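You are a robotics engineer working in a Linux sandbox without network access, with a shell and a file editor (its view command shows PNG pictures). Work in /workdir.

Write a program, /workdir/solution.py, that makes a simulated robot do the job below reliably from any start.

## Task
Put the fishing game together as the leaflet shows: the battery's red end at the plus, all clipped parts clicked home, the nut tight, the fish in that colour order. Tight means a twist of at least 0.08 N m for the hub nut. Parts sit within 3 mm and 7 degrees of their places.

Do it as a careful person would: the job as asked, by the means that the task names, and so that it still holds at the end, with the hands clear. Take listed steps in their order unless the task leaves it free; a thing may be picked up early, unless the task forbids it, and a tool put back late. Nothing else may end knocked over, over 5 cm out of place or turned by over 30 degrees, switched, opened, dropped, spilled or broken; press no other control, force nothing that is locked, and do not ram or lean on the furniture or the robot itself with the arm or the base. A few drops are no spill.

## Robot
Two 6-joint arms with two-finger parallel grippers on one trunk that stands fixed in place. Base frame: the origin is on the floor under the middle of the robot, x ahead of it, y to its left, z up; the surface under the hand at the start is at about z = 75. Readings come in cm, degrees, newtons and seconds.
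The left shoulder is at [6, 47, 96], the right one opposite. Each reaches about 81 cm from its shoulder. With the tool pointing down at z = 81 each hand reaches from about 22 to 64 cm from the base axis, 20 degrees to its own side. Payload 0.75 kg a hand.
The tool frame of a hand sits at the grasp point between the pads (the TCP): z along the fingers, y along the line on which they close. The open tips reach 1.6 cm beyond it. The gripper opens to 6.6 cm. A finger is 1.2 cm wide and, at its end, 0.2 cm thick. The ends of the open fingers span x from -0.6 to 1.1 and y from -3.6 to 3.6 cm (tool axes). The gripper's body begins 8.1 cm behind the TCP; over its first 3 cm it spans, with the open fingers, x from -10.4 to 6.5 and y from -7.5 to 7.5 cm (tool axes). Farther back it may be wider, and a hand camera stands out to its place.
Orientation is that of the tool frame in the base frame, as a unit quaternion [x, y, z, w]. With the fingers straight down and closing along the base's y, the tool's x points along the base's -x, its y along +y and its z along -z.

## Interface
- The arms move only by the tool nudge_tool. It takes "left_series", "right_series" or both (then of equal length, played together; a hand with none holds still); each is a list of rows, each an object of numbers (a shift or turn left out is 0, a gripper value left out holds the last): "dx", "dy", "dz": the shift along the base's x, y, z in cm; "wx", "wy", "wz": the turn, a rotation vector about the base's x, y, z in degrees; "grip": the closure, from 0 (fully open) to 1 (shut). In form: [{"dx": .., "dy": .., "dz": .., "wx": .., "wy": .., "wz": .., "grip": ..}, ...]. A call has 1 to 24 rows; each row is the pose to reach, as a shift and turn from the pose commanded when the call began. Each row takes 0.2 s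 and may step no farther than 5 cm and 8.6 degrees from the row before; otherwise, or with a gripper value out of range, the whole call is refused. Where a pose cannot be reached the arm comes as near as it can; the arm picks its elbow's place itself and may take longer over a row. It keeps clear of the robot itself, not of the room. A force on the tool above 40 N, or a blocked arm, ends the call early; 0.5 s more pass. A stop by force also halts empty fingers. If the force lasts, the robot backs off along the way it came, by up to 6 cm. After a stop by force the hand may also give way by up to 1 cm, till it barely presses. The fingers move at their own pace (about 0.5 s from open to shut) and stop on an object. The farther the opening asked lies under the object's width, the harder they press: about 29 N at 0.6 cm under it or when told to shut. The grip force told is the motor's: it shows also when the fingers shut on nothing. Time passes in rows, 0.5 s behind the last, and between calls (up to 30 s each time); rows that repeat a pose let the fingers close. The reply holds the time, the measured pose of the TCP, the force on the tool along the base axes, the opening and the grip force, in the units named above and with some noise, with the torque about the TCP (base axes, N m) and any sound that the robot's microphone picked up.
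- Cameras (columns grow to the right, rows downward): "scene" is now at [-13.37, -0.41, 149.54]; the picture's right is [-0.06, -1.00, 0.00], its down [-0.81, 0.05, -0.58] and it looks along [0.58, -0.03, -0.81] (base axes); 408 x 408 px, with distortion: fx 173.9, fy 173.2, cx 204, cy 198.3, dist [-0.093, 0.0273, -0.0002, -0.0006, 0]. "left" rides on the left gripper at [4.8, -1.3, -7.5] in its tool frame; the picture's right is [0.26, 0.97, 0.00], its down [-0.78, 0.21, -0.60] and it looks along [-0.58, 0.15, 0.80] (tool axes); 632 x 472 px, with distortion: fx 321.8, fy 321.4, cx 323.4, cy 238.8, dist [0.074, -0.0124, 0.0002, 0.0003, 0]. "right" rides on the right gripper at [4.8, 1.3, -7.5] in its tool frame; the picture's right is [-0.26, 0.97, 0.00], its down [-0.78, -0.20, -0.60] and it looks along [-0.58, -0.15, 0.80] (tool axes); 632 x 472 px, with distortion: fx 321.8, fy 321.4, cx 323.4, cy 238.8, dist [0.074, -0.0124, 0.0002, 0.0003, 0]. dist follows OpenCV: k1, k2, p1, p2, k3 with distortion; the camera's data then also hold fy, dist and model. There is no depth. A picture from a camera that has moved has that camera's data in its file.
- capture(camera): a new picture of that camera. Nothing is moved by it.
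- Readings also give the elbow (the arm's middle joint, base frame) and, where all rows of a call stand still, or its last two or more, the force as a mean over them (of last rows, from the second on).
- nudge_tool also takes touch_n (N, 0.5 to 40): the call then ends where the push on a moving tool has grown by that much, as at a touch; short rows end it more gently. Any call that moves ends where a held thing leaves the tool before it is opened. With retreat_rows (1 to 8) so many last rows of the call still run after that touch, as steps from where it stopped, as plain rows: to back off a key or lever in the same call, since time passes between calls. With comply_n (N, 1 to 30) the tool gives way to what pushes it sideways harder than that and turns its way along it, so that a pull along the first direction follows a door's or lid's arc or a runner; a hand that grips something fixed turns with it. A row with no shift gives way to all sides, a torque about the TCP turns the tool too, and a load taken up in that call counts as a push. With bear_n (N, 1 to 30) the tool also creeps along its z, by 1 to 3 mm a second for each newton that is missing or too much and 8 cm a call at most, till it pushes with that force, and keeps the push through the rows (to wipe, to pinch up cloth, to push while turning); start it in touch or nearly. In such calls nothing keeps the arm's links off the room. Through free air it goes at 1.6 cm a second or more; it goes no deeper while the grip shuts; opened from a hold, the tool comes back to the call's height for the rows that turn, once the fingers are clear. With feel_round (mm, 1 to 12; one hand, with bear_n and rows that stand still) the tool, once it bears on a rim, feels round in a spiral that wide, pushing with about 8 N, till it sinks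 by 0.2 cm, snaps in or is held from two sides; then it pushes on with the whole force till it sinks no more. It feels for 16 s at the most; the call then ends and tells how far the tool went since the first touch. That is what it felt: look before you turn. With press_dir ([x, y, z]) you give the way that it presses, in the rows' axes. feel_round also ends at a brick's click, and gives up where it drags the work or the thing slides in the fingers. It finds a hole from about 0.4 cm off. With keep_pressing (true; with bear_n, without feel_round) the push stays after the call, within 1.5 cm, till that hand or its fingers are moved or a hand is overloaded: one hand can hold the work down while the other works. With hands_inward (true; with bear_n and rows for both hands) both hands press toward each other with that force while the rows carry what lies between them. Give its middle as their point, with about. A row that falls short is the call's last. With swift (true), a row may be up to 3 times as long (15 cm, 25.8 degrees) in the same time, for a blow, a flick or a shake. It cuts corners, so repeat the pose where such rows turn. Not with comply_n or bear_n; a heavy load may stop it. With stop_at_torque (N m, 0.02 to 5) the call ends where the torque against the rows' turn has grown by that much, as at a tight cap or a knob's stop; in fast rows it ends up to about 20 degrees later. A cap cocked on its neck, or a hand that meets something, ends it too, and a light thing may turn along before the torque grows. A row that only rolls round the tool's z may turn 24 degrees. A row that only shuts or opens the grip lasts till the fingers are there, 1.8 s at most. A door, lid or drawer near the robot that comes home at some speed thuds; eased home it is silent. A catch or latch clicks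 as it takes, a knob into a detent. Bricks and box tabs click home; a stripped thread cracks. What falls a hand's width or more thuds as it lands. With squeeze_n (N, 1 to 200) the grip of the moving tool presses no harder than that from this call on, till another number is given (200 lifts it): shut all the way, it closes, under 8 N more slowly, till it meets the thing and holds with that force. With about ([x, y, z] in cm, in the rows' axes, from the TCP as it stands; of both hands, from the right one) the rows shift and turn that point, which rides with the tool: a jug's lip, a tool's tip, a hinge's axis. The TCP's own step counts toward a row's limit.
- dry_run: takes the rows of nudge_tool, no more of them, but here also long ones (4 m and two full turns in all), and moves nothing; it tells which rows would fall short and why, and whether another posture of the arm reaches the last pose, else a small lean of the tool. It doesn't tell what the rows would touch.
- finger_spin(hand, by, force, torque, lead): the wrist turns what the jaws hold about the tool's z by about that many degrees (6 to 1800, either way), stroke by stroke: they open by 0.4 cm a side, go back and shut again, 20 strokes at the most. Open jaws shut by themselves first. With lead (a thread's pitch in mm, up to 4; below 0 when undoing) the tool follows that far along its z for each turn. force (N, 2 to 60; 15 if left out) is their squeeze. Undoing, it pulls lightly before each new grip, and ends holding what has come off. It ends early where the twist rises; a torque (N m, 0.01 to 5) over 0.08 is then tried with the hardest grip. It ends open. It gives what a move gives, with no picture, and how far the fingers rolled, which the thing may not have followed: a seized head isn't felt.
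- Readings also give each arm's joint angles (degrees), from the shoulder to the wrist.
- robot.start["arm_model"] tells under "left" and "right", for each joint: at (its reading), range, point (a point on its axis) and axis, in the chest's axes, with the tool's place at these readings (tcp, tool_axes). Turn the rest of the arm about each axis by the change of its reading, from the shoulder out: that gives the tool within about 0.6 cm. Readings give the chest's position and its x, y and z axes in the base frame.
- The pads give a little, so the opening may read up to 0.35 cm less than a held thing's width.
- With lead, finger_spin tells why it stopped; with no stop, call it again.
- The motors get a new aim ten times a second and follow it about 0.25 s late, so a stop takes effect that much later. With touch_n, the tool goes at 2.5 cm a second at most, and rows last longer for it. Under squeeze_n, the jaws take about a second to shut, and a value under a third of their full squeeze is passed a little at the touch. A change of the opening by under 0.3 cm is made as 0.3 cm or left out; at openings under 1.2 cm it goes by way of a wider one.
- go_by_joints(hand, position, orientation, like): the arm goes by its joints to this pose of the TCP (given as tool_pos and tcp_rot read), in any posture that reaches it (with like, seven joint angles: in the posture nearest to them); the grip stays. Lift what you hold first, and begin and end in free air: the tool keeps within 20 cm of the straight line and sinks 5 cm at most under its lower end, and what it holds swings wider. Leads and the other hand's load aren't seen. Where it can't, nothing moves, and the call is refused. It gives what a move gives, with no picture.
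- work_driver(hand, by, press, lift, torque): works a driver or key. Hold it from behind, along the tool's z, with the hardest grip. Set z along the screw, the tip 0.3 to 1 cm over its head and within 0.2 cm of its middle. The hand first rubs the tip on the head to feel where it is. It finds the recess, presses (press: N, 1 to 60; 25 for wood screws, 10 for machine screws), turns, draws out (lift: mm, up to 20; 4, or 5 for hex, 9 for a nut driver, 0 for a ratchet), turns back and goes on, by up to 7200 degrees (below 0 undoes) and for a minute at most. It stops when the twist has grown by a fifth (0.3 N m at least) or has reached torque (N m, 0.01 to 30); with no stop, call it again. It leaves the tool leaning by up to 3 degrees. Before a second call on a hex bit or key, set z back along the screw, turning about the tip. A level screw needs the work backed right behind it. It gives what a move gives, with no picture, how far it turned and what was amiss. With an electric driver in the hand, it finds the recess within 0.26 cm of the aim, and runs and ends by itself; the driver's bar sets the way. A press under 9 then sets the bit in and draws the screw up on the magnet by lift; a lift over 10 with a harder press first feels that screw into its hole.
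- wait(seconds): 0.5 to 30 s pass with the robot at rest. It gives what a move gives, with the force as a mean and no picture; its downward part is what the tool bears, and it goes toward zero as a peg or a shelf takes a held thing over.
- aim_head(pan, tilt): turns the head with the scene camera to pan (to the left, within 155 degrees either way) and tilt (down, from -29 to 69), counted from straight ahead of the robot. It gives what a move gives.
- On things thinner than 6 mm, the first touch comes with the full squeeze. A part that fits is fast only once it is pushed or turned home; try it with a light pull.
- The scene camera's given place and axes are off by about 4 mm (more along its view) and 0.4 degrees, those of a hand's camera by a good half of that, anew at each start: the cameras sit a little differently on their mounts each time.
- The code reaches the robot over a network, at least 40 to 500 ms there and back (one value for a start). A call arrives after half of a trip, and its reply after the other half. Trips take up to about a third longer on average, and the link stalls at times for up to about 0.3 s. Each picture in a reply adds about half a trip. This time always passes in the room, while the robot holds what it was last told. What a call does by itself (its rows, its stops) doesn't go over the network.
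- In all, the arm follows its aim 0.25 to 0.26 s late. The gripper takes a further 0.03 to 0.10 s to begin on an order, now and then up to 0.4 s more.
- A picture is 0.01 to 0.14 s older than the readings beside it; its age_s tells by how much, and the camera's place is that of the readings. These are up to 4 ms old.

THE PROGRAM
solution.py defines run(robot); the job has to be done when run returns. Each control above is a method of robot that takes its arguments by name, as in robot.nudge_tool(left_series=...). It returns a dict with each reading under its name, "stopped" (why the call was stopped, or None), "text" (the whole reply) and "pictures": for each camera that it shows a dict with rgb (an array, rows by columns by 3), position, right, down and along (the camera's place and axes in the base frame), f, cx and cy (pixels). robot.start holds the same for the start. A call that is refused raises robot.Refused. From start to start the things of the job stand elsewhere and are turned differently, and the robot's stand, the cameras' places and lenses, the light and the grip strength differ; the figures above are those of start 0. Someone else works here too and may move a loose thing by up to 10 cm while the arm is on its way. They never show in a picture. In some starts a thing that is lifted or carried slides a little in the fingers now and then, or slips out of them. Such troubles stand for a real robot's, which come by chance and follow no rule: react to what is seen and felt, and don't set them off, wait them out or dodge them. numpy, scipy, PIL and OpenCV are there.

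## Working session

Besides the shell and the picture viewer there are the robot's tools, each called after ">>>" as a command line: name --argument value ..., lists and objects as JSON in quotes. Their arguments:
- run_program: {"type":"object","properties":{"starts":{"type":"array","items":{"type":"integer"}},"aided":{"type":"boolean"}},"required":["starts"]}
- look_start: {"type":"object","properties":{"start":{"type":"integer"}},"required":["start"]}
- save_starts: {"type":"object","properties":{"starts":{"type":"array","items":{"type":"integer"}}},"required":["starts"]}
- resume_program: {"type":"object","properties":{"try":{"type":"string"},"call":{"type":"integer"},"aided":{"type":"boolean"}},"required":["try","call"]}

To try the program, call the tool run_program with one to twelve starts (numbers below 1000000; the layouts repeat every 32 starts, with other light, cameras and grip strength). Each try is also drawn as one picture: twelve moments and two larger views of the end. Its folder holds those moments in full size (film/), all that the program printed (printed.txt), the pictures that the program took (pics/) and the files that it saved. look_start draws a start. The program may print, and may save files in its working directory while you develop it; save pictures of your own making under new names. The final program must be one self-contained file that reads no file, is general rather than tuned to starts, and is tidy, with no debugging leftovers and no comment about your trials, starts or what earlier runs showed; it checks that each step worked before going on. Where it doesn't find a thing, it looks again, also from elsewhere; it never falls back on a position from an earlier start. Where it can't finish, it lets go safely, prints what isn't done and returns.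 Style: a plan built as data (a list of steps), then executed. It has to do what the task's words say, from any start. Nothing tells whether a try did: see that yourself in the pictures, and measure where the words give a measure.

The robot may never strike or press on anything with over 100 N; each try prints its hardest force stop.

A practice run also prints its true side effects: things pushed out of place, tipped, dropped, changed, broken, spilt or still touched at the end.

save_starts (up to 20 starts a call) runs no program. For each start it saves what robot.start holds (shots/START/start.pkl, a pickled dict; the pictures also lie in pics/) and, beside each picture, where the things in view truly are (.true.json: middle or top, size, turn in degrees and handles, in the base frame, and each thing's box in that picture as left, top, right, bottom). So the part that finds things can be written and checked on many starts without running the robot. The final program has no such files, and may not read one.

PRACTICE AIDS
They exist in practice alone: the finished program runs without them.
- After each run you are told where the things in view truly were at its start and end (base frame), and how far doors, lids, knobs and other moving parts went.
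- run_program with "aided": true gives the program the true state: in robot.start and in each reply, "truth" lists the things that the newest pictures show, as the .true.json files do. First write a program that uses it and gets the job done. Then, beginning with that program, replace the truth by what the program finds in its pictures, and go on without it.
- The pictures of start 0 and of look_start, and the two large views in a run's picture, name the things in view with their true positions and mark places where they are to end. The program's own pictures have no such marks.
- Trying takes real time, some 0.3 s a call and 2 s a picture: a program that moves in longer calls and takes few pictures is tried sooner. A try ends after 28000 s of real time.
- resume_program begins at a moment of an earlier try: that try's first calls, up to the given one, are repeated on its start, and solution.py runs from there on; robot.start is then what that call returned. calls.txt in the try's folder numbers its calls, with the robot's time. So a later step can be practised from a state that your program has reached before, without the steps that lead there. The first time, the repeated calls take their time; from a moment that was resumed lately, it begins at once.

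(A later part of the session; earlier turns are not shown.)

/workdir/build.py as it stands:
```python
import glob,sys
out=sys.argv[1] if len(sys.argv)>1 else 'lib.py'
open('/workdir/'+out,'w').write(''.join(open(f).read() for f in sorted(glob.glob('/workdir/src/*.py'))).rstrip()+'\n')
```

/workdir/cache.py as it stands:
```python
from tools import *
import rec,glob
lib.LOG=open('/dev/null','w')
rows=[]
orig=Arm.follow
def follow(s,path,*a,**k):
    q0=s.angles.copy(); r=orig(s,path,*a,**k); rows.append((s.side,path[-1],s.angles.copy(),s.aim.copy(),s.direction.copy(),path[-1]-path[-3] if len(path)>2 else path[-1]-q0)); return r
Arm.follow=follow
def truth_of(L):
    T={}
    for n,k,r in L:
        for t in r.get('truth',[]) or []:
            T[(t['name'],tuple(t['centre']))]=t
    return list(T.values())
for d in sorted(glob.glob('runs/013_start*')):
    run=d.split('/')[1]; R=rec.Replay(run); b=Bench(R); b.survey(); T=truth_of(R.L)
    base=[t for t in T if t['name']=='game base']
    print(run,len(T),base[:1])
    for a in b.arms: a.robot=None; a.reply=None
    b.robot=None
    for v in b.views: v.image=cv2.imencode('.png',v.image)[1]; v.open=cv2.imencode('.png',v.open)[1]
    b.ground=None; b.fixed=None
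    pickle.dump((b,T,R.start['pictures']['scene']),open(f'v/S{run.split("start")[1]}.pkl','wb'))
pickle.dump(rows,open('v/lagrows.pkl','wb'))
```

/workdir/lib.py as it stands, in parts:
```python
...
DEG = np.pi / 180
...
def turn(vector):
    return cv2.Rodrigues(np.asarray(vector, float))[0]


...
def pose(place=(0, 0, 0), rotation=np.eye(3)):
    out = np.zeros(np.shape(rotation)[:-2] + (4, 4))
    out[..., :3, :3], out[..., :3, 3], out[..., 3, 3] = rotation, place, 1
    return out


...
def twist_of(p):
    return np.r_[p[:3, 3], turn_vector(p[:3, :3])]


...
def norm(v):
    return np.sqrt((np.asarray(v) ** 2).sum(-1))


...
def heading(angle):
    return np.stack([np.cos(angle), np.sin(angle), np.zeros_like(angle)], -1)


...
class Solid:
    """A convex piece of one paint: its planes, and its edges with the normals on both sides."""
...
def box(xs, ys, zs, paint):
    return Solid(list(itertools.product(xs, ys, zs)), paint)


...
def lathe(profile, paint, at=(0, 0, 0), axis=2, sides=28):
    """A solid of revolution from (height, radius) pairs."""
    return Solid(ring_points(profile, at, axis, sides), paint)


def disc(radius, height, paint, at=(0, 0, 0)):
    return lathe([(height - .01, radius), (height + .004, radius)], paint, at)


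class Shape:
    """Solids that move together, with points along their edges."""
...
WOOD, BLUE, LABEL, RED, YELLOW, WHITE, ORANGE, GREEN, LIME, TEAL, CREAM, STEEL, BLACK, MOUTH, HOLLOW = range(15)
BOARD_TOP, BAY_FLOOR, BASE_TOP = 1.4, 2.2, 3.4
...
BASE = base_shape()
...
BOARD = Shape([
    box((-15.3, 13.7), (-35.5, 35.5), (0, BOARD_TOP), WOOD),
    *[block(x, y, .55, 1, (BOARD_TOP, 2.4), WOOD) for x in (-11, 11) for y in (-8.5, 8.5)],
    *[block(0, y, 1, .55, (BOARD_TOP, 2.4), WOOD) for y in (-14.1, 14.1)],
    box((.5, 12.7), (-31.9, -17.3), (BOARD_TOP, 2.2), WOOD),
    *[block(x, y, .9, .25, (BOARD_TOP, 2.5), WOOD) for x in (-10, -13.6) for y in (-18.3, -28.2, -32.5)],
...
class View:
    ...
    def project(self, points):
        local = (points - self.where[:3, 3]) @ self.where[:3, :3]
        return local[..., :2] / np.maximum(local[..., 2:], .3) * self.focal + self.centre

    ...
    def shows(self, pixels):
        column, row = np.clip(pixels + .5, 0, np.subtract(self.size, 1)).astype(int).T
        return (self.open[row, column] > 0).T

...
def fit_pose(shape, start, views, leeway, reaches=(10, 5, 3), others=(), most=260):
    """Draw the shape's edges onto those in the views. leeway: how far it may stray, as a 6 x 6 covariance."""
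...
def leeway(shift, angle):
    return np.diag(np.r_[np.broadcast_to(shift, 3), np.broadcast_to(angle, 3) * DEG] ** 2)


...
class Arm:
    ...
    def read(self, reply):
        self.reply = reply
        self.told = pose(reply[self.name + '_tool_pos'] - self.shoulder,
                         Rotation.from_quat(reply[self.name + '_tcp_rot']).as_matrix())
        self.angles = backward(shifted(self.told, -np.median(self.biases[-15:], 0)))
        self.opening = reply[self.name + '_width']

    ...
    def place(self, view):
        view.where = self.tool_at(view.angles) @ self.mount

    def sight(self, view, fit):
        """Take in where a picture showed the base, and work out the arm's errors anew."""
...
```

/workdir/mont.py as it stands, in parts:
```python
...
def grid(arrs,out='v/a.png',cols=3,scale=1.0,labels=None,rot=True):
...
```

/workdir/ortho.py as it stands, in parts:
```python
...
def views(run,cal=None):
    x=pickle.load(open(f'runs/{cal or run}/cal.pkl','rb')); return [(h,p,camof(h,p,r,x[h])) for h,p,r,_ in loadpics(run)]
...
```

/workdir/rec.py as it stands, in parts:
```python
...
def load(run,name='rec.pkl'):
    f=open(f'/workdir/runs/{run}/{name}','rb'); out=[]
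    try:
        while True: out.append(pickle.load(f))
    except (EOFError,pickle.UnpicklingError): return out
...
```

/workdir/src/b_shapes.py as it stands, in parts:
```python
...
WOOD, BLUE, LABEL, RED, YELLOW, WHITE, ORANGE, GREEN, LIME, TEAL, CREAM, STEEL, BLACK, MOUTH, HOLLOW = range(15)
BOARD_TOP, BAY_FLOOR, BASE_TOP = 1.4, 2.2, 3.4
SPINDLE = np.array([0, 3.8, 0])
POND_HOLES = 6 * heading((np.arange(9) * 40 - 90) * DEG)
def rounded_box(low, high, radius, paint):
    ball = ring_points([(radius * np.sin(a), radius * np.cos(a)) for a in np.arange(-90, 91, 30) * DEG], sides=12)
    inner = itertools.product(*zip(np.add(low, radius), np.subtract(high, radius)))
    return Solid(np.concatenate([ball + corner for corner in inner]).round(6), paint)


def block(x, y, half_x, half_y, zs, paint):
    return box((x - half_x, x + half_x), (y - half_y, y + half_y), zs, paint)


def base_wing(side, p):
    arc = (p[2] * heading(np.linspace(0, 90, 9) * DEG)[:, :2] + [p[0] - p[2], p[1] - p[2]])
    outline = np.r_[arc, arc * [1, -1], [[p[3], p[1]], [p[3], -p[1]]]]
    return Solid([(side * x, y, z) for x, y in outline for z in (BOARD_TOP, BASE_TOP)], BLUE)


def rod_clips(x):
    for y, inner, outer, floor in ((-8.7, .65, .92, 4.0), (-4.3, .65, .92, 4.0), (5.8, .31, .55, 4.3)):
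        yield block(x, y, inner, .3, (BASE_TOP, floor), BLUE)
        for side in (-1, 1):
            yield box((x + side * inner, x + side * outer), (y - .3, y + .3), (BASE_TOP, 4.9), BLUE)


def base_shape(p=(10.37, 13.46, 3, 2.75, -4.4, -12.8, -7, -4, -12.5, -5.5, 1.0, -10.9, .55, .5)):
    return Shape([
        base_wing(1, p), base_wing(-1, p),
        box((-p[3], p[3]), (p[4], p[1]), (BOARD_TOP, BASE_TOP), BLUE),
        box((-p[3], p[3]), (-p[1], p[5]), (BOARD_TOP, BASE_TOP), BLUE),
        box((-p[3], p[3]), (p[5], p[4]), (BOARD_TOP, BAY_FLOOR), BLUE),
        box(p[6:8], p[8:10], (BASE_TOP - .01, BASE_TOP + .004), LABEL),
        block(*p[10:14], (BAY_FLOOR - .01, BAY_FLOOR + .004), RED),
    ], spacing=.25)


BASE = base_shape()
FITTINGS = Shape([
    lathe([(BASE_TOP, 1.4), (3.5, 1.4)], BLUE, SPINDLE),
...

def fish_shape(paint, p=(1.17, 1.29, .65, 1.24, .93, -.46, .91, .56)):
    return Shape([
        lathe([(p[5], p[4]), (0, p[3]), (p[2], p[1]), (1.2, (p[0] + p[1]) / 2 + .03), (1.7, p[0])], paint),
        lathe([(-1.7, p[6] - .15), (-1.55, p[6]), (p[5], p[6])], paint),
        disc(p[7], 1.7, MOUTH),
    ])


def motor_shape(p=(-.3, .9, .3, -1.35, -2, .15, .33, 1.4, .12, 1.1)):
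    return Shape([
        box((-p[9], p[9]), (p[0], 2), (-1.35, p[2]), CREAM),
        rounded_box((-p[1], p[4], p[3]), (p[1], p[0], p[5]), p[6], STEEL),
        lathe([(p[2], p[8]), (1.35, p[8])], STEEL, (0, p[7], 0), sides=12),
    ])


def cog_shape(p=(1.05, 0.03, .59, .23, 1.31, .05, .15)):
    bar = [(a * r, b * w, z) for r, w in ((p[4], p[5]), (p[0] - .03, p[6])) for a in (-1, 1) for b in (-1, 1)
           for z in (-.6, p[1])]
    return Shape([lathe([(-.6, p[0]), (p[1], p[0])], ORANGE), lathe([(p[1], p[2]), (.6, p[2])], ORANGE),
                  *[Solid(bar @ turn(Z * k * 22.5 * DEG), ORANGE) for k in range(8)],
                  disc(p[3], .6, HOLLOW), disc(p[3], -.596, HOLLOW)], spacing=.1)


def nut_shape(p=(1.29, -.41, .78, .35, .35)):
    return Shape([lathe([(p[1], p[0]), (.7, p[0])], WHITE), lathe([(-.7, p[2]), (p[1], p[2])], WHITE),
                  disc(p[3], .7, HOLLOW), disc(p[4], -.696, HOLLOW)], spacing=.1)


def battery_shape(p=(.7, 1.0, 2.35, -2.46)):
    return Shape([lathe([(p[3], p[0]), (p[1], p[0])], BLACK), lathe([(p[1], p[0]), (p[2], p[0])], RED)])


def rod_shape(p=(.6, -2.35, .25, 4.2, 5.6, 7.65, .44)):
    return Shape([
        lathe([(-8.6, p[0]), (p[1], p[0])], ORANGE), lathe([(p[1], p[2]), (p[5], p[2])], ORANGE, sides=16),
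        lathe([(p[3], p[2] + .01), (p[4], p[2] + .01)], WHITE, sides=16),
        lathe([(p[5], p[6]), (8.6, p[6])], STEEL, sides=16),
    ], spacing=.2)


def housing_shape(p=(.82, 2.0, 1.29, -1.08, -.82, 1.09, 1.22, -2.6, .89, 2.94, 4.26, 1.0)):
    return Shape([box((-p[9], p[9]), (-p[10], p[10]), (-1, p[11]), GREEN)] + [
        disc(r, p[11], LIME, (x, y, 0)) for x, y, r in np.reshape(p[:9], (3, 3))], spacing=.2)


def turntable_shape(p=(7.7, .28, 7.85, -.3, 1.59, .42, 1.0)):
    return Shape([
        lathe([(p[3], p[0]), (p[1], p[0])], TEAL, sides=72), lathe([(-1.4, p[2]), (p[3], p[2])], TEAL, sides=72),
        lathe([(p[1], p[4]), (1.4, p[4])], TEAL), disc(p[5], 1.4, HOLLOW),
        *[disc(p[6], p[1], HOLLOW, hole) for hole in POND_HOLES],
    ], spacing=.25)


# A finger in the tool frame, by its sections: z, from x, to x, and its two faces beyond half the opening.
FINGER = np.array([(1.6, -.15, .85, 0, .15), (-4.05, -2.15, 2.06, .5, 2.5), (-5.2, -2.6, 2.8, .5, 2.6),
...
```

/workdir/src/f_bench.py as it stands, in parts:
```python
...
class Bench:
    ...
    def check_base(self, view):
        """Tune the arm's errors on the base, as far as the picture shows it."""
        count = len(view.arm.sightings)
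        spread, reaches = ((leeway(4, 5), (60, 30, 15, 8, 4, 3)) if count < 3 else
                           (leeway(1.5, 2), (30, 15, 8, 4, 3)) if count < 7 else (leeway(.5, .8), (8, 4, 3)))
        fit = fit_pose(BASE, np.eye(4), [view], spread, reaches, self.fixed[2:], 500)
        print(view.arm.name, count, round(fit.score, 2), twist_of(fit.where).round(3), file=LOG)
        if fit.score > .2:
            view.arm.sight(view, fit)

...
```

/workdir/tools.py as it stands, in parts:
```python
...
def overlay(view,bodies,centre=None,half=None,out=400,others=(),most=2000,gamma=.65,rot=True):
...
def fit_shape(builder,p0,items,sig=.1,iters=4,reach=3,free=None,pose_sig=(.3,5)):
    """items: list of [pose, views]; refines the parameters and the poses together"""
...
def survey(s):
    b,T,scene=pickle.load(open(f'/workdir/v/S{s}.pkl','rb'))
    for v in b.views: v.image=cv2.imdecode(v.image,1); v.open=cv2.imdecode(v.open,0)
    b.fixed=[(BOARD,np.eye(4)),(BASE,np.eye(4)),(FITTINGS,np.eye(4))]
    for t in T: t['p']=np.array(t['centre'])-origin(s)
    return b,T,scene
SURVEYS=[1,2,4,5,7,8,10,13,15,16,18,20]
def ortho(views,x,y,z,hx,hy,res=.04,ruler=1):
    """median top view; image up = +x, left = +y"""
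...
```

```bash
cd /workdir && cat > t8.py <<'EOF'
from tools import *
from collections import defaultdict
D=defaultdict(list)
SH={'red fish':fish_shape(RED),'yellow fish':fish_shape(YELLOW),'white fish':fish_shape(WHITE),'pond turntable':turntable_shape(),'game battery':battery_shape(),'geared motor':motor_shape(),'drive cog':cog_shape(),'motor housing':housing_shape(),'hub nut':nut_shape(),'fishing rod':rod_shape()}
for s in SURVEYS:
    b,T,_=survey(s)
    f=fit_pose(BOARD,np.eye(4),b.views,leeway(.3,1),(6,3),b.fixed[1:]); D['board'].append(np.r_[twist_of(f.where)[:3],f.score])
    for t in T:
        if t['name'] not in SH or t['tilt']: continue
        R=turn(Z*(t['yaw']+90)*DEG)
        if t['name']=='game battery': R=turn(Y*np.pi/2)
        if t['name']=='fishing rod': R=turn(-X*np.pi/2)
        P=pose(t['p'],R); V=sorted([v for v in b.views if v.shows(v.project(t['p'][None]))[0]],key=lambda v:norm(v.where[:3,3]-t['p']))[:7]
        f=fit_pose(SH[t['name']],P,V,leeway(.3,1),(5,3,3),b.fixed)
        D[t['name']].append(np.r_[f.where[:3,3]-t['p'],f.score])
for k,v in D.items(): v=np.array(v); print(k,len(v),v.mean(0),v.std(0))
EOF
python3 t8.py
```

```text
board 12 [ 0.013 -0.043 -0.014  0.264] [0.013 0.021 0.017 0.015]
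pond turntable 12 [-0.041  0.035 -0.178  0.636] [0.036 0.023 0.024 0.034]
red fish 34 [0.022 0.001 0.164 0.575] [0.024 0.028 0.028 0.05 ]
yellow fish 32 [0.01  0.002 0.179 0.563] [0.024 0.029 0.042 0.094]
white fish 36 [0.002 0.015 0.173 0.636] [0.019 0.02  0.021 0.051]
game battery 12 [-0.044  0.001 -0.051  0.454] [0.032 0.022 0.062 0.051]
geared motor 5 [ 0.021 -0.041  0.201  0.459] [0.036 0.03  0.071 0.07 ]
drive cog 10 [-0.044  0.009 -0.157  0.287] [0.042 0.043 0.124 0.066]
motor housing 10 [0.013 0.001 0.167 0.444] [0.018 0.026 0.018 0.032]
fishing rod 20 [-0.017 -0.048  0.033  0.553] [0.019 0.027 0.049 0.036]
hub nut 8 [-0.035  0.012 -0.051  0.551] [0.024 0.023 0.041 0.093]
```

```bash
cd /workdir && cat > t9.py <<'EOF'
from tools import *
B=Shape([box((-15.3,13.7),(-35.5,35.5),(0,1.4),WOOD)],.3)
for s in SURVEYS[:6]:
    b,T,_=survey(s)
    f=fit_pose(B,np.eye(4),b.views,leeway(.3,1),(6,3,3),b.fixed[1:]); t=twist_of(f.where); print(t[:3],t[3:]/DEG,f.score)
b,T,_=survey(20)
S=housing_shape(); P=pose((-3.8,-29,2.4)); V=sorted([v for v in b.views if v.shows(v.project(P[None,:3,3]))[0]],key=lambda v:norm(v.where[:3,3]-P[:3,3]))[:5]
ims=[overlay(v,[(S,P)],P[:3,3],6,300) for v in V]
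S=fish_shape(YELLOW); P=pose((2.2,-19,3.1)); V=sorted([v for v in b.views if v.shows(v.project(P[None,:3,3]))[0]],key=lambda v:norm(v.where[:3,3]-P[:3,3]))[:10:2]
ims+=[overlay(v,[(S,P)],P[:3,3],3,300) for v in V]
S=turntable_shape(); P=pose((4,25.5,2.8)); V=sorted([v for v in b.views if v.shows(v.project(P[None,:3,3]))[0]],key=lambda v:norm(v.where[:3,3]-P[:3,3]))[:5]
ims+=[overlay(v,[(S,P)],P[:3,3],9,300) for v in V]
grid(ims,'v/a.png',5)
EOF
python3 t9.py
```

```text
[-0.016  0.035 -0.057] [-0.131 -0.183 -0.003] 0.23821904223978532
[ 0.004 -0.008 -0.08 ] [-0.179 -0.12   0.062] 0.23477408207987657
[ 0.002 -0.004 -0.068] [-0.097 -0.115  0.041] 0.2248884834487537
[ 0.013  0.001 -0.052] [-0.09  -0.085 -0.017] 0.23584896626184695
[-0.008  0.024 -0.076] [-0.1   -0.199  0.055] 0.21817035114119238
[ 0.008  0.021 -0.043] [-0.033 -0.104  0.045] 0.21297403633730602
```

View /workdir/v/a.png

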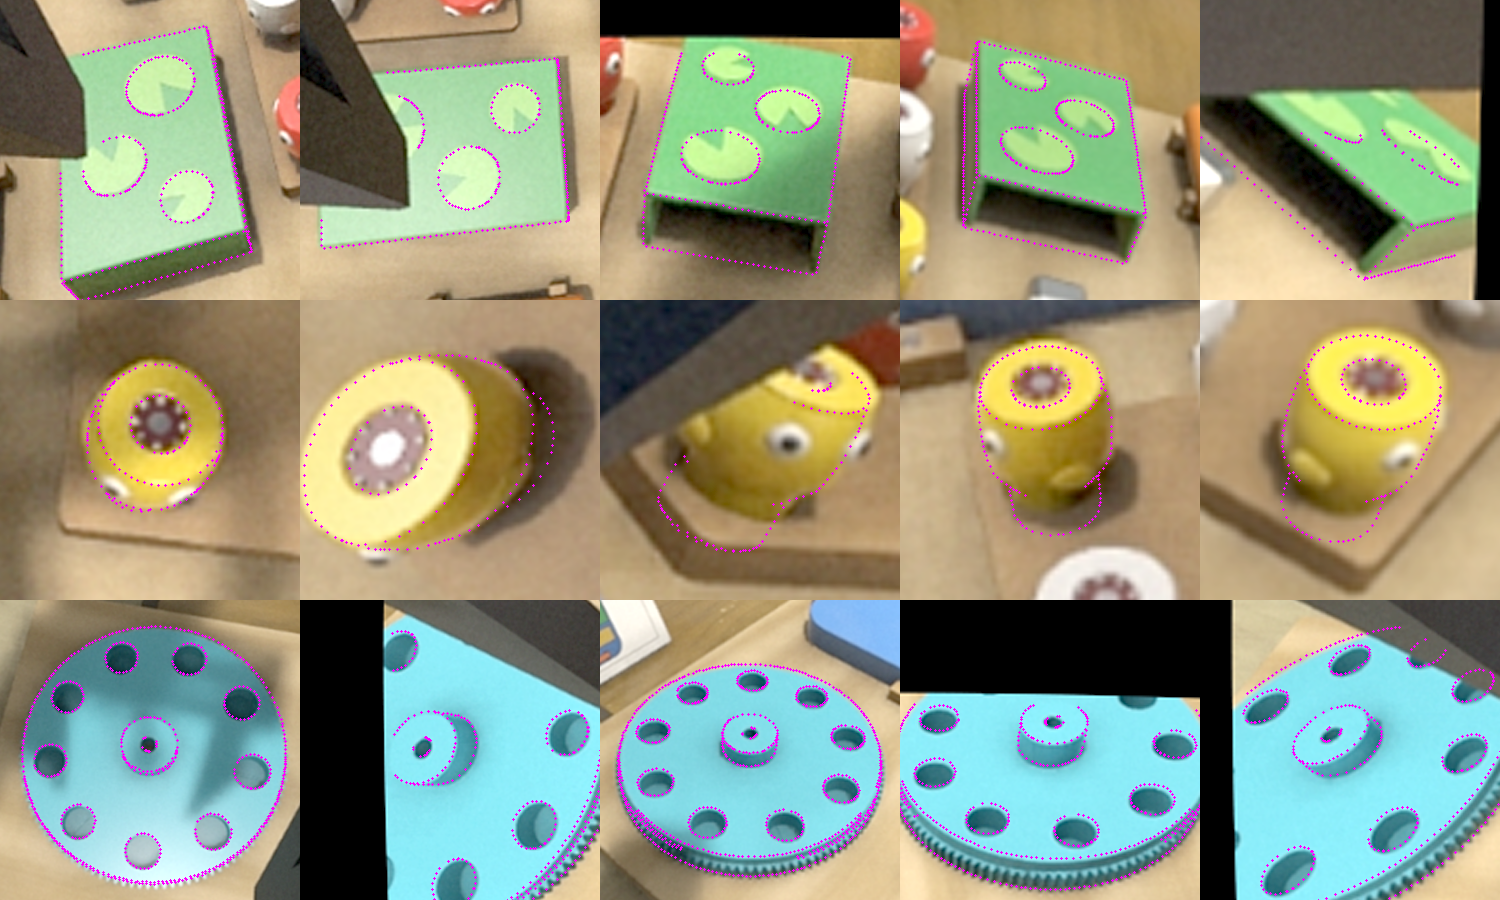

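```bash
cd /workdir && cat > t9.py <<'EOF'
from tools import *
b,T,_=survey(20); ims=[]
for P in [(0,-10.5,2.2),(-5.5,-9,3.4),(-9,12,3),(8,12,3),(-9,-12,3)]:
    P=np.array(P,float); V=sorted([v for v in b.views if v.shows(v.project(P+np.array([[2,2,0],[-2,-2,0],[2,-2,0],[-2,2,0]]))).all()],key=lambda v:norm(v.where[:3,3]-P))[:8:2]
    ims+=[overlay(v,[(BASE,np.eye(4))],P,4,380,b.fixed[2:]) for v in V]+[np.zeros((9,9,3),np.uint8)]*(4-len(V))
grid(ims[:16],'v/a.png',4)
EOF
python3 t9.py
```

```text
(no output)
```

View /workdir/v/a.png

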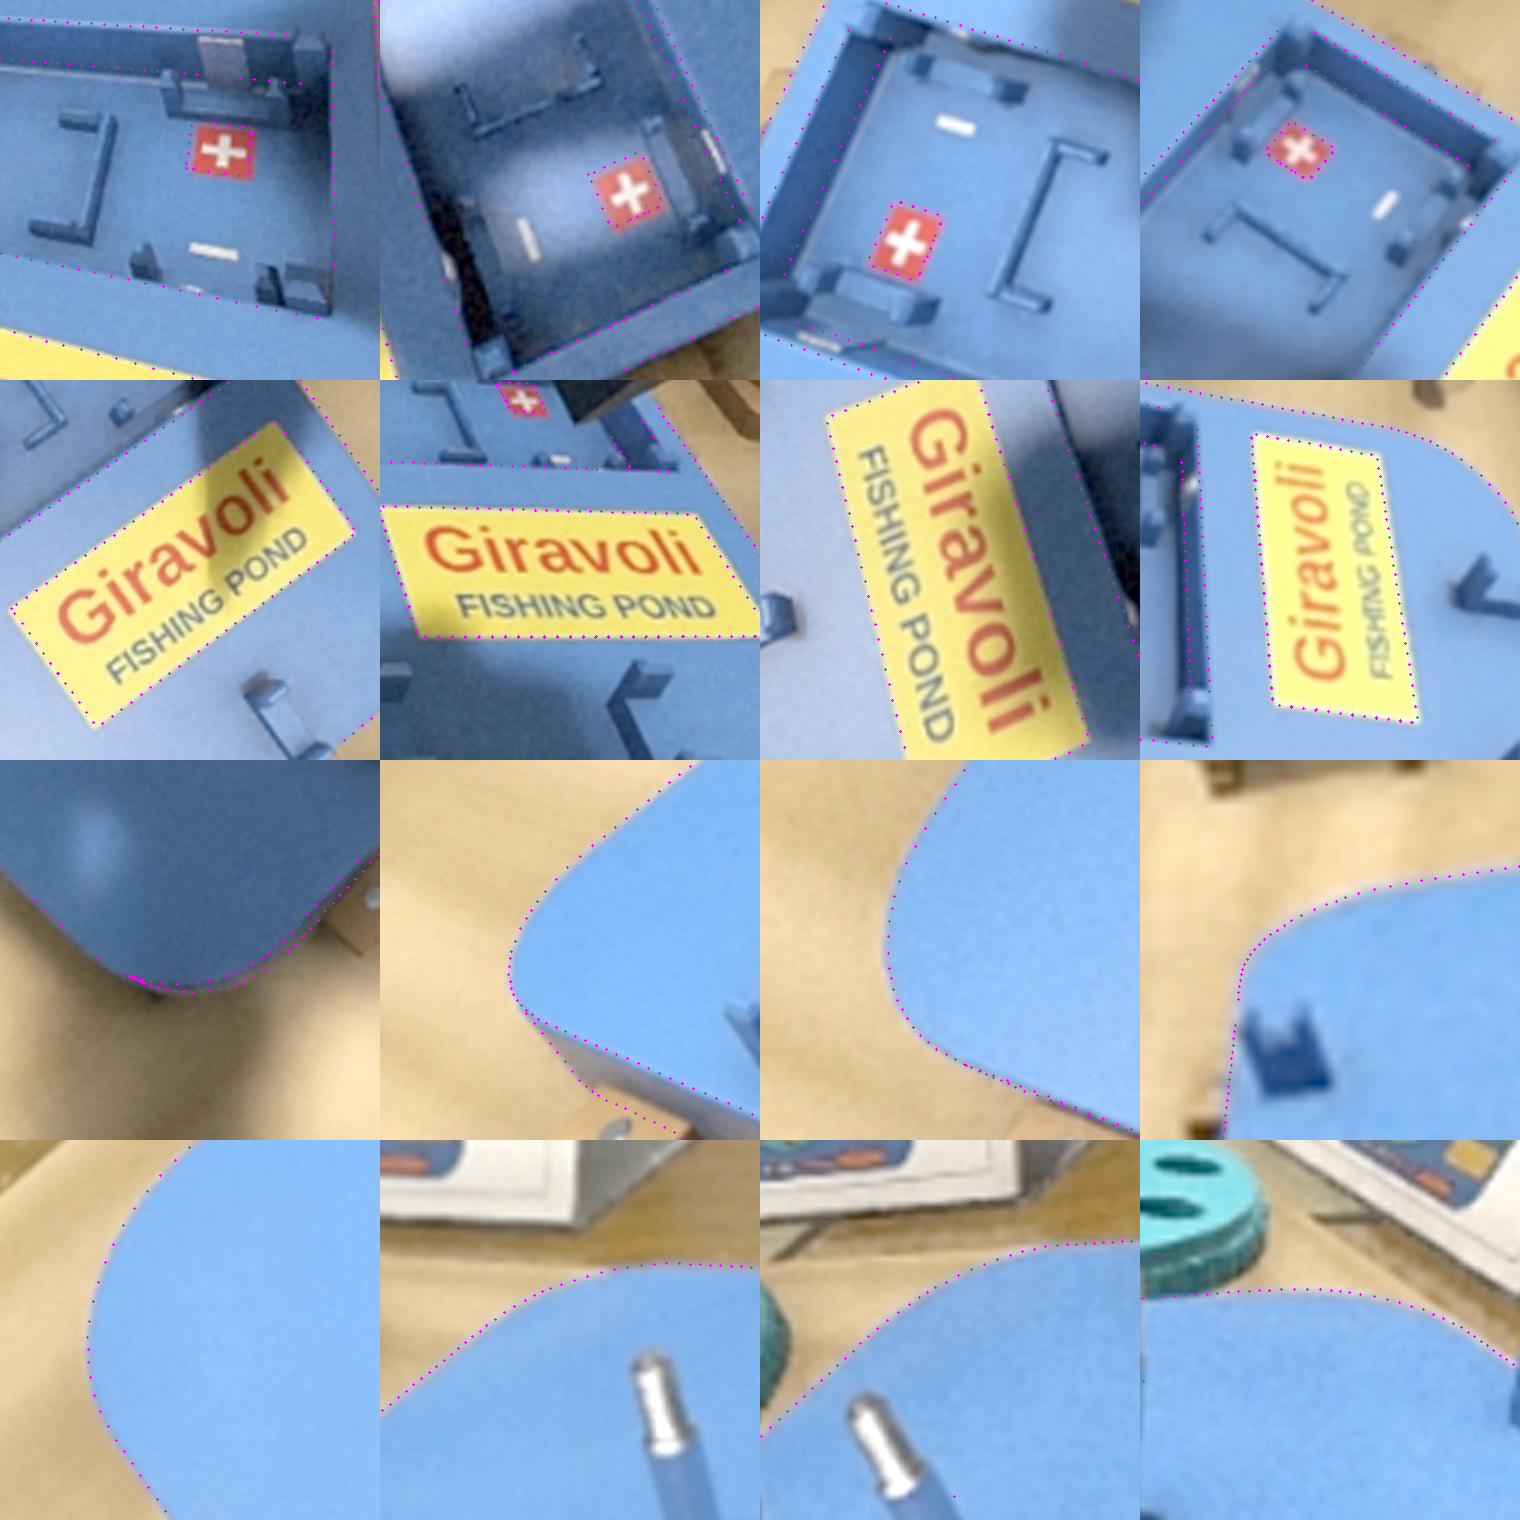

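```bash
cd /workdir && cat > t9.py <<'EOF'
from tools import *
lib.LOG=open('/dev/null','w')
def builder(p):
    return Shape([
        base_wing(1, p), base_wing(-1, p),
        box((-p[3], p[3]), (p[4], p[1]), (BOARD_TOP, BASE_TOP), BLUE),
        box((-p[3], p[3]), (-p[1], p[5]), (BOARD_TOP, BASE_TOP), BLUE),
        box((-p[3], p[3]), (p[5], p[4]), (BOARD_TOP, p[16]), BLUE),
        box(p[6:8], p[8:10], (p[14] - .01, p[14]), LABEL),
        block(*p[10:14], (p[15] - .01, p[15]), RED),
    ], spacing=.25)
p=np.array((10.37, 13.46, 3, 2.75, -4.4, -12.8, -7, -4, -12.5, -5.5, 1.0, -10.9, .55, .5,3.43,2.23,2.2))
BS=[survey(s) for s in (2,4,10,20)]
def recal(b,S):
    for a in b.arms:
        V=[v for v in b.views if v.arm is a]; F=[(v,fit_pose(S,np.eye(4),[v],leeway(.3,.5),(4,3),[b.fixed[0],b.fixed[2]],500)) for v in V]; F=[(v,f) for v,f in F if f.score>.2]; a.sightings=[]
        for v,f in F:
            information = f.firmness @ np.linalg.inv(np.eye(6) + leeway(.02, .03) @ f.firmness); values, vectors = np.linalg.eigh(information)
            a.sightings.append((v.angles, v.where, f.where, (vectors * np.sqrt(values.clip(0))).T))
        a.sightings.pop(); a.sight(v,f)
        for v in V: a.place(v)
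def check():
    out=[]
    for b,T,_ in BS:
        r=[]
        for S,P in ((housing_shape(),(-3.8,-29,2.4)),(fish_shape(RED),(6.6,-24.6,3.1)),(turntable_shape(),(4,25.5,2.8))):
            V=sorted([v for v in b.views if v.shows(v.project(np.array([P])))[0]],key=lambda v:norm(v.where[:3,3]-P))[:7]
            r+=list(fit_pose(S,pose(P),V,leeway(.3,1),(5,3,3),b.fixed).where[:3,3]-P)
        out.append(r)
    print('check',np.mean(out,0))
check()
for it in range(3):
    p=fit_shape(builder,p,[[np.eye(4),b.views[:9]+b.views[14:23]] for b,_,_ in BS],iters=1,sig=.1)
    for b,_,_ in BS: recal(b,builder(p))
    check()
EOF
time python3 t9.py
```

```text
check [ 0.023 -0.01   0.162  0.031 -0.017  0.169 -0.025  0.018 -0.176]
p [ 10.372  13.468   3.      2.714  -4.436 -12.795  -7.     -3.989 -12.505  -5.492   1.055 -10.981   0.571   0.506   3.453   2.067   2.142] 
 sd [0.002 0.002 0.007 0.001 0.003 0.003 0.002 0.002 0.004 0.003 0.005 0.005 0.004 0.004 0.003 0.009 0.005] rms [0.63 0.61 0.58 0.64]
check [ 0.024 -0.007  0.149  0.036 -0.023  0.147 -0.017  0.018 -0.153]
p [ 10.371  13.472   2.996   2.697  -4.45  -12.798  -6.991  -3.978 -12.507  -5.495   1.055 -10.981   0.571   0.506   3.462   2.067   2.095] 
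 sd [0.001 0.002 0.007 0.001 0.003 0.003 0.002 0.002 0.004 0.003 0.1   0.1   0.1   0.1   0.003 0.1   0.004] rms [0.53 0.48 0.45 0.53]
check [ 0.027 -0.007  0.138  0.039 -0.025  0.128 -0.013  0.018 -0.144]
p [ 10.371  13.474   2.995   2.692  -4.459 -12.802  -6.988  -3.975 -12.508  -5.497   1.055 -10.981   0.571   0.506   3.466   2.067   2.075] 
 sd [0.001 0.002 0.007 0.001 0.003 0.003 0.002 0.002 0.004 0.003 0.1   0.1   0.1   0.1   0.003 0.1   0.004] rms [0.5  0.44 0.42 0.5 ]
check [ 0.029 -0.008  0.134  0.04  -0.026  0.118 -0.01   0.018 -0.139]
real	0m16.258s
user	0m16.080s
sys	0m0.176s
```

```bash
cd /workdir && sed -i 's/^p=np.array.*/p=np.array((10.37, 13.47, 3, 2.7, -4.47, -12.8, -7, -4, -12.5, -5.5, 1.05, -11, .55, .5,3.46,2.06,2.0))/; s/range(3):/range(8):/' t9.py && time python3 t9.py | grep -v '^ sd'
```

```text
check [ 0.023 -0.01   0.162  0.031 -0.017  0.169 -0.025  0.018 -0.176]
p [ 10.372  13.473   3.001   2.694  -4.468 -12.801  -6.992  -3.98  -12.511  -5.499   1.075 -10.993   0.566   0.504   3.458   2.047   2.039] 
check [ 0.03  -0.009  0.122  0.043 -0.027  0.116 -0.006  0.013 -0.131]
p [ 10.371  13.473   2.996   2.69   -4.467 -12.802  -6.987  -3.974 -12.509  -5.499   1.079 -10.992   0.565   0.504   3.464   2.052   2.053] 
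check [ 0.031 -0.008  0.124  0.042 -0.026  0.111 -0.011  0.016 -0.134]
p [ 10.371  13.474   2.993   2.689  -4.468 -12.803  -6.986  -3.973 -12.509  -5.499   1.079 -10.992   0.565   0.504   3.467   2.052   2.058] 
check [ 0.031 -0.009  0.126  0.043 -0.028  0.109 -0.011  0.019 -0.134]
p [ 10.372  13.476   2.992   2.688  -4.468 -12.805  -6.986  -3.972 -12.51   -5.499   1.079 -10.992   0.565   0.504   3.468   2.052   2.059] 
check [ 0.03  -0.011  0.128  0.042 -0.029  0.111 -0.01   0.02  -0.134]
p [ 10.372  13.476   2.993   2.688  -4.468 -12.805  -6.986  -3.972 -12.511  -5.499   1.079 -10.992   0.565   0.504   3.467   2.052   2.061] 
check [ 0.031 -0.011  0.128  0.043 -0.03   0.11  -0.011  0.021 -0.135]
p [ 10.372  13.477   2.995   2.689  -4.468 -12.806  -6.986  -3.973 -12.511  -5.5     1.079 -10.992   0.565   0.504   3.467   2.052   2.061] 
check [ 0.032 -0.013  0.129  0.045 -0.03   0.113 -0.01   0.022 -0.135]
p [ 10.373  13.478   2.992   2.689  -4.469 -12.807  -6.987  -3.973 -12.512  -5.5     1.079 -10.992   0.565   0.504   3.468   2.052   2.061] 
check [ 0.03  -0.013  0.129  0.042 -0.032  0.11  -0.011  0.023 -0.134]
p [ 10.374  13.479   2.993   2.689  -4.469 -12.808  -6.987  -3.973 -12.513  -5.501   1.079 -10.992   0.565   0.504   3.468   2.052   2.06 ] 
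check [ 0.031 -0.015  0.128  0.043 -0.033  0.113 -0.009  0.023 -0.132]
real	0m40.308s
user	0m40.086s
sys	0m0.216s
```

```bash
cd /workdir && python3 - <<'EOF'
s=open('src/b_shapes.py').read()
a=s.index('def base_wing'); b=s.index('def rod_clips')
s=s[:a]+'''def base_wing(side):
    arc = 3 * heading(np.linspace(0, 90, 9) * DEG)[:, :2] + [7.37, 10.47]
    outline = np.r_[arc, arc * [1, -1], [[2.69, 13.47], [2.69, -13.47]]]
    return Solid([(side * x, y, z) for x, y in outline for z in (BOARD_TOP, BASE_TOP)], BLUE)


'''+s[b:]
a=s.index('def base_shape'); b=s.index('FITTINGS =')
s=s[:a]+'''BASE = Shape([
    base_wing(1), base_wing(-1),
    box((-2.69, 2.69), (-4.47, 13.47), (BOARD_TOP, BASE_TOP), BLUE),
    box((-2.69, 2.69), (-13.47, -12.8), (BOARD_TOP, BASE_TOP), BLUE),
    box((-2.69, 2.69), (-12.8, -4.47), (BOARD_TOP, BAY_FLOOR), BLUE),
    box((-6.99, -3.98), (-12.51, -5.5), (3.45, 3.46), LABEL),
    block(1.08, -11, .56, .5, (BAY_FLOOR - .01, BAY_FLOOR + .004), RED),
], spacing=.25)
'''+s[b:]
s=s.replace("BASE_TOP = 1.4, 2.2, 3.4","BASE_TOP = 1.4, 2.05, 3.4")
a=s.index('def fish_shape'); b=s.index('# A finger in the tool frame')
s=s[:a]+'''def fish_shape(paint, p=(1.17, 1.29, .65, 1.24, .93, -.46, .91, .56, 1.8)):
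    return Shape([
        lathe([(p[5], p[4]), (0, p[3]), (p[2], p[1]), (1.2, (p[0] + p[1]) / 2 + .03), (p[8], p[0])], paint),
        lathe([(-1.7, p[6] - .15), (-1.55, p[6]), (p[5], p[6])], paint),
        disc(p[7], p[8], MOUTH),
    ])


def motor_shape(p=(-.3, .9, .45, -1.35, -2, .3, .33, 1.4, .15, 1.1, 1.4, 2)):
    return Shape([
        box((-p[9], p[9]), (p[0], p[11]), (-1.35, p[2]), CREAM),
        rounded_box((-p[1], p[4], p[3]), (p[1], p[0], p[5]), p[6], STEEL),
        lathe([(p[2], p[8]), (p[10], p[8])], STEEL, (0, p[7], 0), sides=12),
    ])


def cog_shape(p=(1.05, 0.03, .59, .23, 1.31, .05, .15, .6)):
    bar = [(a * r, b * w, z) for r, w in ((p[4], p[5]), (p[0] - .03, p[6])) for a in (-1, 1) for b in (-1, 1)
           for z in (-.6, p[1])]
    return Shape([lathe([(-.6, p[0]), (p[1], p[0])], ORANGE), lathe([(p[1], p[2]), (p[7], p[2])], ORANGE),
                  *[Solid(bar @ turn(Z * k * 22.5 * DEG), ORANGE) for k in range(8)],
                  disc(p[3], p[7], HOLLOW), disc(p[3], -.596, HOLLOW)], spacing=.1)


def nut_shape(p=(1.29, -.41, .78, .35, .35, .7)):
    return Shape([lathe([(p[1], p[0]), (p[5], p[0])], WHITE), lathe([(-.7, p[2]), (p[1], p[2])], WHITE),
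                  disc(p[3], p[5], HOLLOW), disc(p[4], -.696, HOLLOW)], spacing=.1)


def battery_shape(p=(.7, 1.0, 2.35, -2.46)):
    return Shape([lathe([(p[3], p[0]), (p[1], p[0])], BLACK), lathe([(p[1], p[0]), (p[2], p[0])], RED)])


def rod_shape(p=(.6, -2.35, .25, 4.2, 5.6, 7.65, .44)):
    return Shape([
        lathe([(-8.6, p[0]), (p[1], p[0])], ORANGE), lathe([(p[1], p[2]), (p[5], p[2])], ORANGE, sides=16),
        lathe([(p[3], p[2] + .01), (p[4], p[2] + .01)], WHITE, sides=16),
        lathe([(p[5], p[6]), (8.6, p[6])], STEEL, sides=16),
    ], spacing=.2)


def housing_shape(p=(.82, 2.0, 1.29, -1.08, -.82, 1.09, 1.22, -2.6, .89, 2.94, 4.26, 1.05, 1.1)):
    return Shape([box((-p[9], p[9]), (-p[10], p[10]), (-1, p[11]), GREEN)] + [
        disc(r, p[12], LIME, (x, y, 0)) for x, y, r in np.reshape(p[:9], (3, 3))], spacing=.2)


def turntable_shape(p=(7.7, .18, 7.85, -.4, 1.59, .42, 1.0, 1.4, 6)):
    return Shape([
        lathe([(p[3], p[0]), (p[1], p[0])], TEAL, sides=72), lathe([(-1.4, p[2]), (p[3], p[2])], TEAL, sides=72),
        lathe([(p[1], p[4]), (p[7], p[4])], TEAL), disc(p[5], p[7], HOLLOW),
        *[disc(p[6], p[1], HOLLOW, hole * p[8] / 6) for hole in POND_HOLES],
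    ], spacing=.25)


'''+s[b:]
open('src/b_shapes.py','w').write(s)
s=open('src/f_bench.py').read()
s=s.replace("reaches, self.fixed[2:], 500)","reaches, self.fixed[::2], 500)")
open('src/f_bench.py','w').write(s)
EOF
python3 build.py; python3 cache.py >/dev/null
cat > t8.py <<'EOF'
from tools import *
import inspect
from collections import defaultdict
I=defaultdict(list)
for s in SURVEYS[::2]+[20]:
    b,T,_=survey(s)
    f=fit_pose(BOARD,np.eye(4),b.views,leeway(.3,1),(6,3),b.fixed[1:]); t=twist_of(f.where); print(t[:3],t[3:]/DEG,round(f.score,2))
    for t in T:
        if t.get('tilt',1): continue
        R=turn(Z*(t['yaw']+90)*DEG)
        if t['name']=='game battery': R=turn(Y*np.pi/2)
        if t['name']=='fishing rod': R=turn(-X*np.pi/2)
        P=pose(t['p'],R); V=sorted([v for v in b.views if v.shows(v.project(t['p'][None]))[0]],key=lambda v:norm(v.where[:3,3]-t['p']))[:6]
        if t['name']=='geared motor' and s==10:
            for n,v,_ in pickle.load(open('runs/014_start10/shots.pkl','rb')):
                if n=='motor': b.arms[0].place(v); V.append(v)
        if 'fish' in t['name'][-4:] and t['p'][2]>2 and t['p'][0]>3: continue
        I[t['name']].append([P,V])
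def go(name,builder,sig=(.015,1),wrap=None,items=None):
    print(name,len(I[name])); p0=inspect.signature(builder).parameters['p'].default
    fit_shape(wrap or builder,p0,items or I[name][:6],pose_sig=sig,iters=3)
go('motor housing',housing_shape); go('pond turntable',turntable_shape); go('geared motor',motor_shape,([.02,.02,.01],1))
for it in I['geared motor']: print(it[0][:3,3])
go('hub nut',nut_shape); go('drive cog',cog_shape,(.015,[1,1,10])); go('game battery',battery_shape); go('fishing rod',rod_shape)
go('yellow fish',fish_shape,wrap=lambda p,c:fish_shape(c,p),items=[i+[c] for c,n in ((RED,'red fish'),(YELLOW,'yellow fish'),(WHITE,'white fish')) for i in I[n][:6]])
EOF
time python3 t8.py
```

```text
[ 0.035 -0.055  0.01 ] [-0.109  0.252  0.056] 0.26
[ 0.025 -0.049  0.001] [-0.09   0.17   0.109] 0.26
[ 0.028 -0.001 -0.019] [-0.061  0.223  0.149] 0.25
[ 0.005 -0.062 -0.026] [-0.074  0.034  0.066] 0.28
[ 0.011 -0.063 -0.009] [-0.128  0.036  0.084] 0.26
[ 0.015 -0.029 -0.014] [-0.08   0.134  0.086] 0.25
[ 0.028 -0.057 -0.003] [-0.05   0.151  0.057] 0.26
motor housing 7
p [ 0.795  1.974  1.284 -1.099 -0.837  1.087  1.195 -2.633  0.901  2.918  4.26   0.981  1.114] 
 sd [0.005 0.006 0.003 0.006 0.007 0.004 0.007 0.006 0.004 0.002 0.003 0.006 0.006] rms [0.5  0.39 0.47 0.42 0.55 0.41]
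pond turntable 7
p [ 7.723  0.165  7.896 -0.282  1.572  0.417  0.978  1.396  6.004] 
 sd [0.002 0.004 0.002 0.006 0.003 0.005 0.001 0.006 0.002] rms [0.46 0.52 0.51 0.51 0.57 0.49]
geared motor 4
p [-0.362  0.97   0.442 -1.307 -1.95   0.296  0.332  1.444  0.169  1.079  1.361  1.989] 
 sd [0.008 0.007 0.008 0.029 0.011 0.02  0.022 0.008 0.003 0.002 0.015 0.007] rms [0.61 0.62 0.75 0.64]
[ -3.562 -19.037   2.727]
[  7.229 -38.805   1.315]
[  5.47  -38.69    1.308]
[ -3.582 -19.061   2.717]
hub nut 5
p [ 1.262 -0.335  0.588  0.32   0.35   0.721] 
 sd [0.002 0.013 0.061 0.003 0.1   0.007] rms [0.37 0.4  0.61 0.41 0.46]
drive cog 6
p [1.112 0.021 0.573 0.213 1.316 0.048 0.156 0.545] 
 sd [0.005 0.007 0.006 0.006 0.004 0.005 0.006 0.01 ] rms [0.68 0.6  0.74 0.66 0.73 0.65]
game battery 7
p [ 0.695  0.967  2.315 -2.448] 
 sd [0.003 0.007 0.008 0.008] rms [0.61 0.61 0.61 0.57 0.74 0.58]
fishing rod 12
p [ 0.596 -2.414  0.236  4.074  5.726  7.614  0.441] 
 sd [0.003 0.01  0.002 0.014 0.015 0.01  0.009] rms [0.56 0.62 0.63 0.66 0.61 0.69]
yellow fish 8
p [ 1.174  1.29   0.69   1.224  0.829 -0.443  0.863  0.55   1.783] 
 sd [0.001 0.003 0.038 0.003 0.019 0.016 0.005 0.002 0.004] rms [0.69 0.61 0.72 0.61 0.65 0.62 0.59 0.54 0.56 0.57 0.55 0.57 0.51 0.5  0.59 0.46 0.55 0.56]
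real	0m24.804s
user	0m24.587s
sys	0m0.212s
```

```bash
cd /workdir && python3 - <<'EOF'
s=open('src/b_shapes.py').read()
a=s.index('def fish_shape'); b=s.index('# A finger in the tool frame')
s=s[:a]+'''def fish_shape(paint):
    return Shape([
        lathe([(-.45, .87), (0, 1.22), (.69, 1.29), (1.2, 1.26), (1.78, 1.17)], paint),
        lathe([(-1.7, .74), (-1.55, .88), (-.45, .88)], paint),
        disc(.55, 1.78, MOUTH),
    ])


def tooth_pair(angle):
    corners = [(a * radius, b * half, z) for radius, half in ((1.31, .05), (1.07, .155))
               for a, b, z in itertools.product((-1, 1), (-1, 1), (-.6, .02))]
    return Solid(corners @ turn(Z * angle), ORANGE)


MOTOR = Shape([
    box((-1.09, 1.09), (-.37, 2), (-1.35, .44), CREAM),
    rounded_box((-.97, -1.97, -1.33), (.97, -.37, .3), .33, STEEL),
    lathe([(.44, .16), (1.35, .16)], STEEL, (0, 1.44, 0), sides=12),
])
COG = Shape([
    lathe([(-.6, 1.1), (.02, 1.1)], ORANGE), lathe([(.02, .58), (.57, .58)], ORANGE),
    *[tooth_pair(k * 22.5 * DEG) for k in range(8)], disc(.21, .57, HOLLOW), disc(.21, -.596, HOLLOW),
], spacing=.1)
NUT = Shape([
    lathe([(-.37, 1.27), (.71, 1.27)], WHITE), lathe([(-.7, .78), (-.37, .78)], WHITE),
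    disc(.32, .71, HOLLOW), disc(.32, -.696, HOLLOW),
], spacing=.1)
BATTERY = Shape([lathe([(-2.45, .7), (.97, .7)], BLACK), lathe([(.97, .7), (2.32, .7)], RED)])
ROD = Shape([
    lathe([(-8.6, .6), (-2.4, .6)], ORANGE), lathe([(-2.4, .24), (7.6, .24)], ORANGE, sides=16),
    lathe([(4.1, .25), (5.7, .25)], WHITE, sides=16), lathe([(7.6, .44), (8.6, .44)], STEEL, sides=16),
], spacing=.2)
HOUSING = Shape([
    box((-2.93, 2.93), (-4.26, 4.26), (-1, 1), GREEN),
    disc(1.28, 1.11, LIME, (.8, 1.98, 0)), disc(1.09, 1.11, LIME, (-1.1, -.83, 0)), disc(.9, 1.11, LIME, (1.2, -2.62, 0)),
], spacing=.2)
TURNTABLE = Shape([
    lathe([(-.28, 7.72), (.17, 7.72)], TEAL, sides=72), lathe([(-1.4, 7.89), (-.28, 7.89)], TEAL, sides=72),
    lathe([(.17, 1.58), (1.4, 1.58)], TEAL), disc(.42, 1.4, HOLLOW),
    *[disc(.98, .17, HOLLOW, hole) for hole in POND_HOLES],
], spacing=.25)


'''+s[b:]
open('src/b_shapes.py','w').write(s)
EOF
python3 build.py; python3 - <<'EOF'
from tools import *
V=[]
for s in (4,20,10,2): V+=[v for v in survey(s)[0].views if norm(v.where[:3,3]-[0,-8,2])<27 and v.where[2,3]-2>.8*norm(v.where[:3,3]-[0,-8,2])]
print(len(V))
ims=[(ortho(V,0,-8.6,z,3.6,5.4,.015,1)/255.)**.7*255 for z in (2.05,2.4,3.0,3.6)]
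grid([i.astype(np.uint8) for i in ims],'v/a.png',2,rot=False)
EOF
```

```text
33
```

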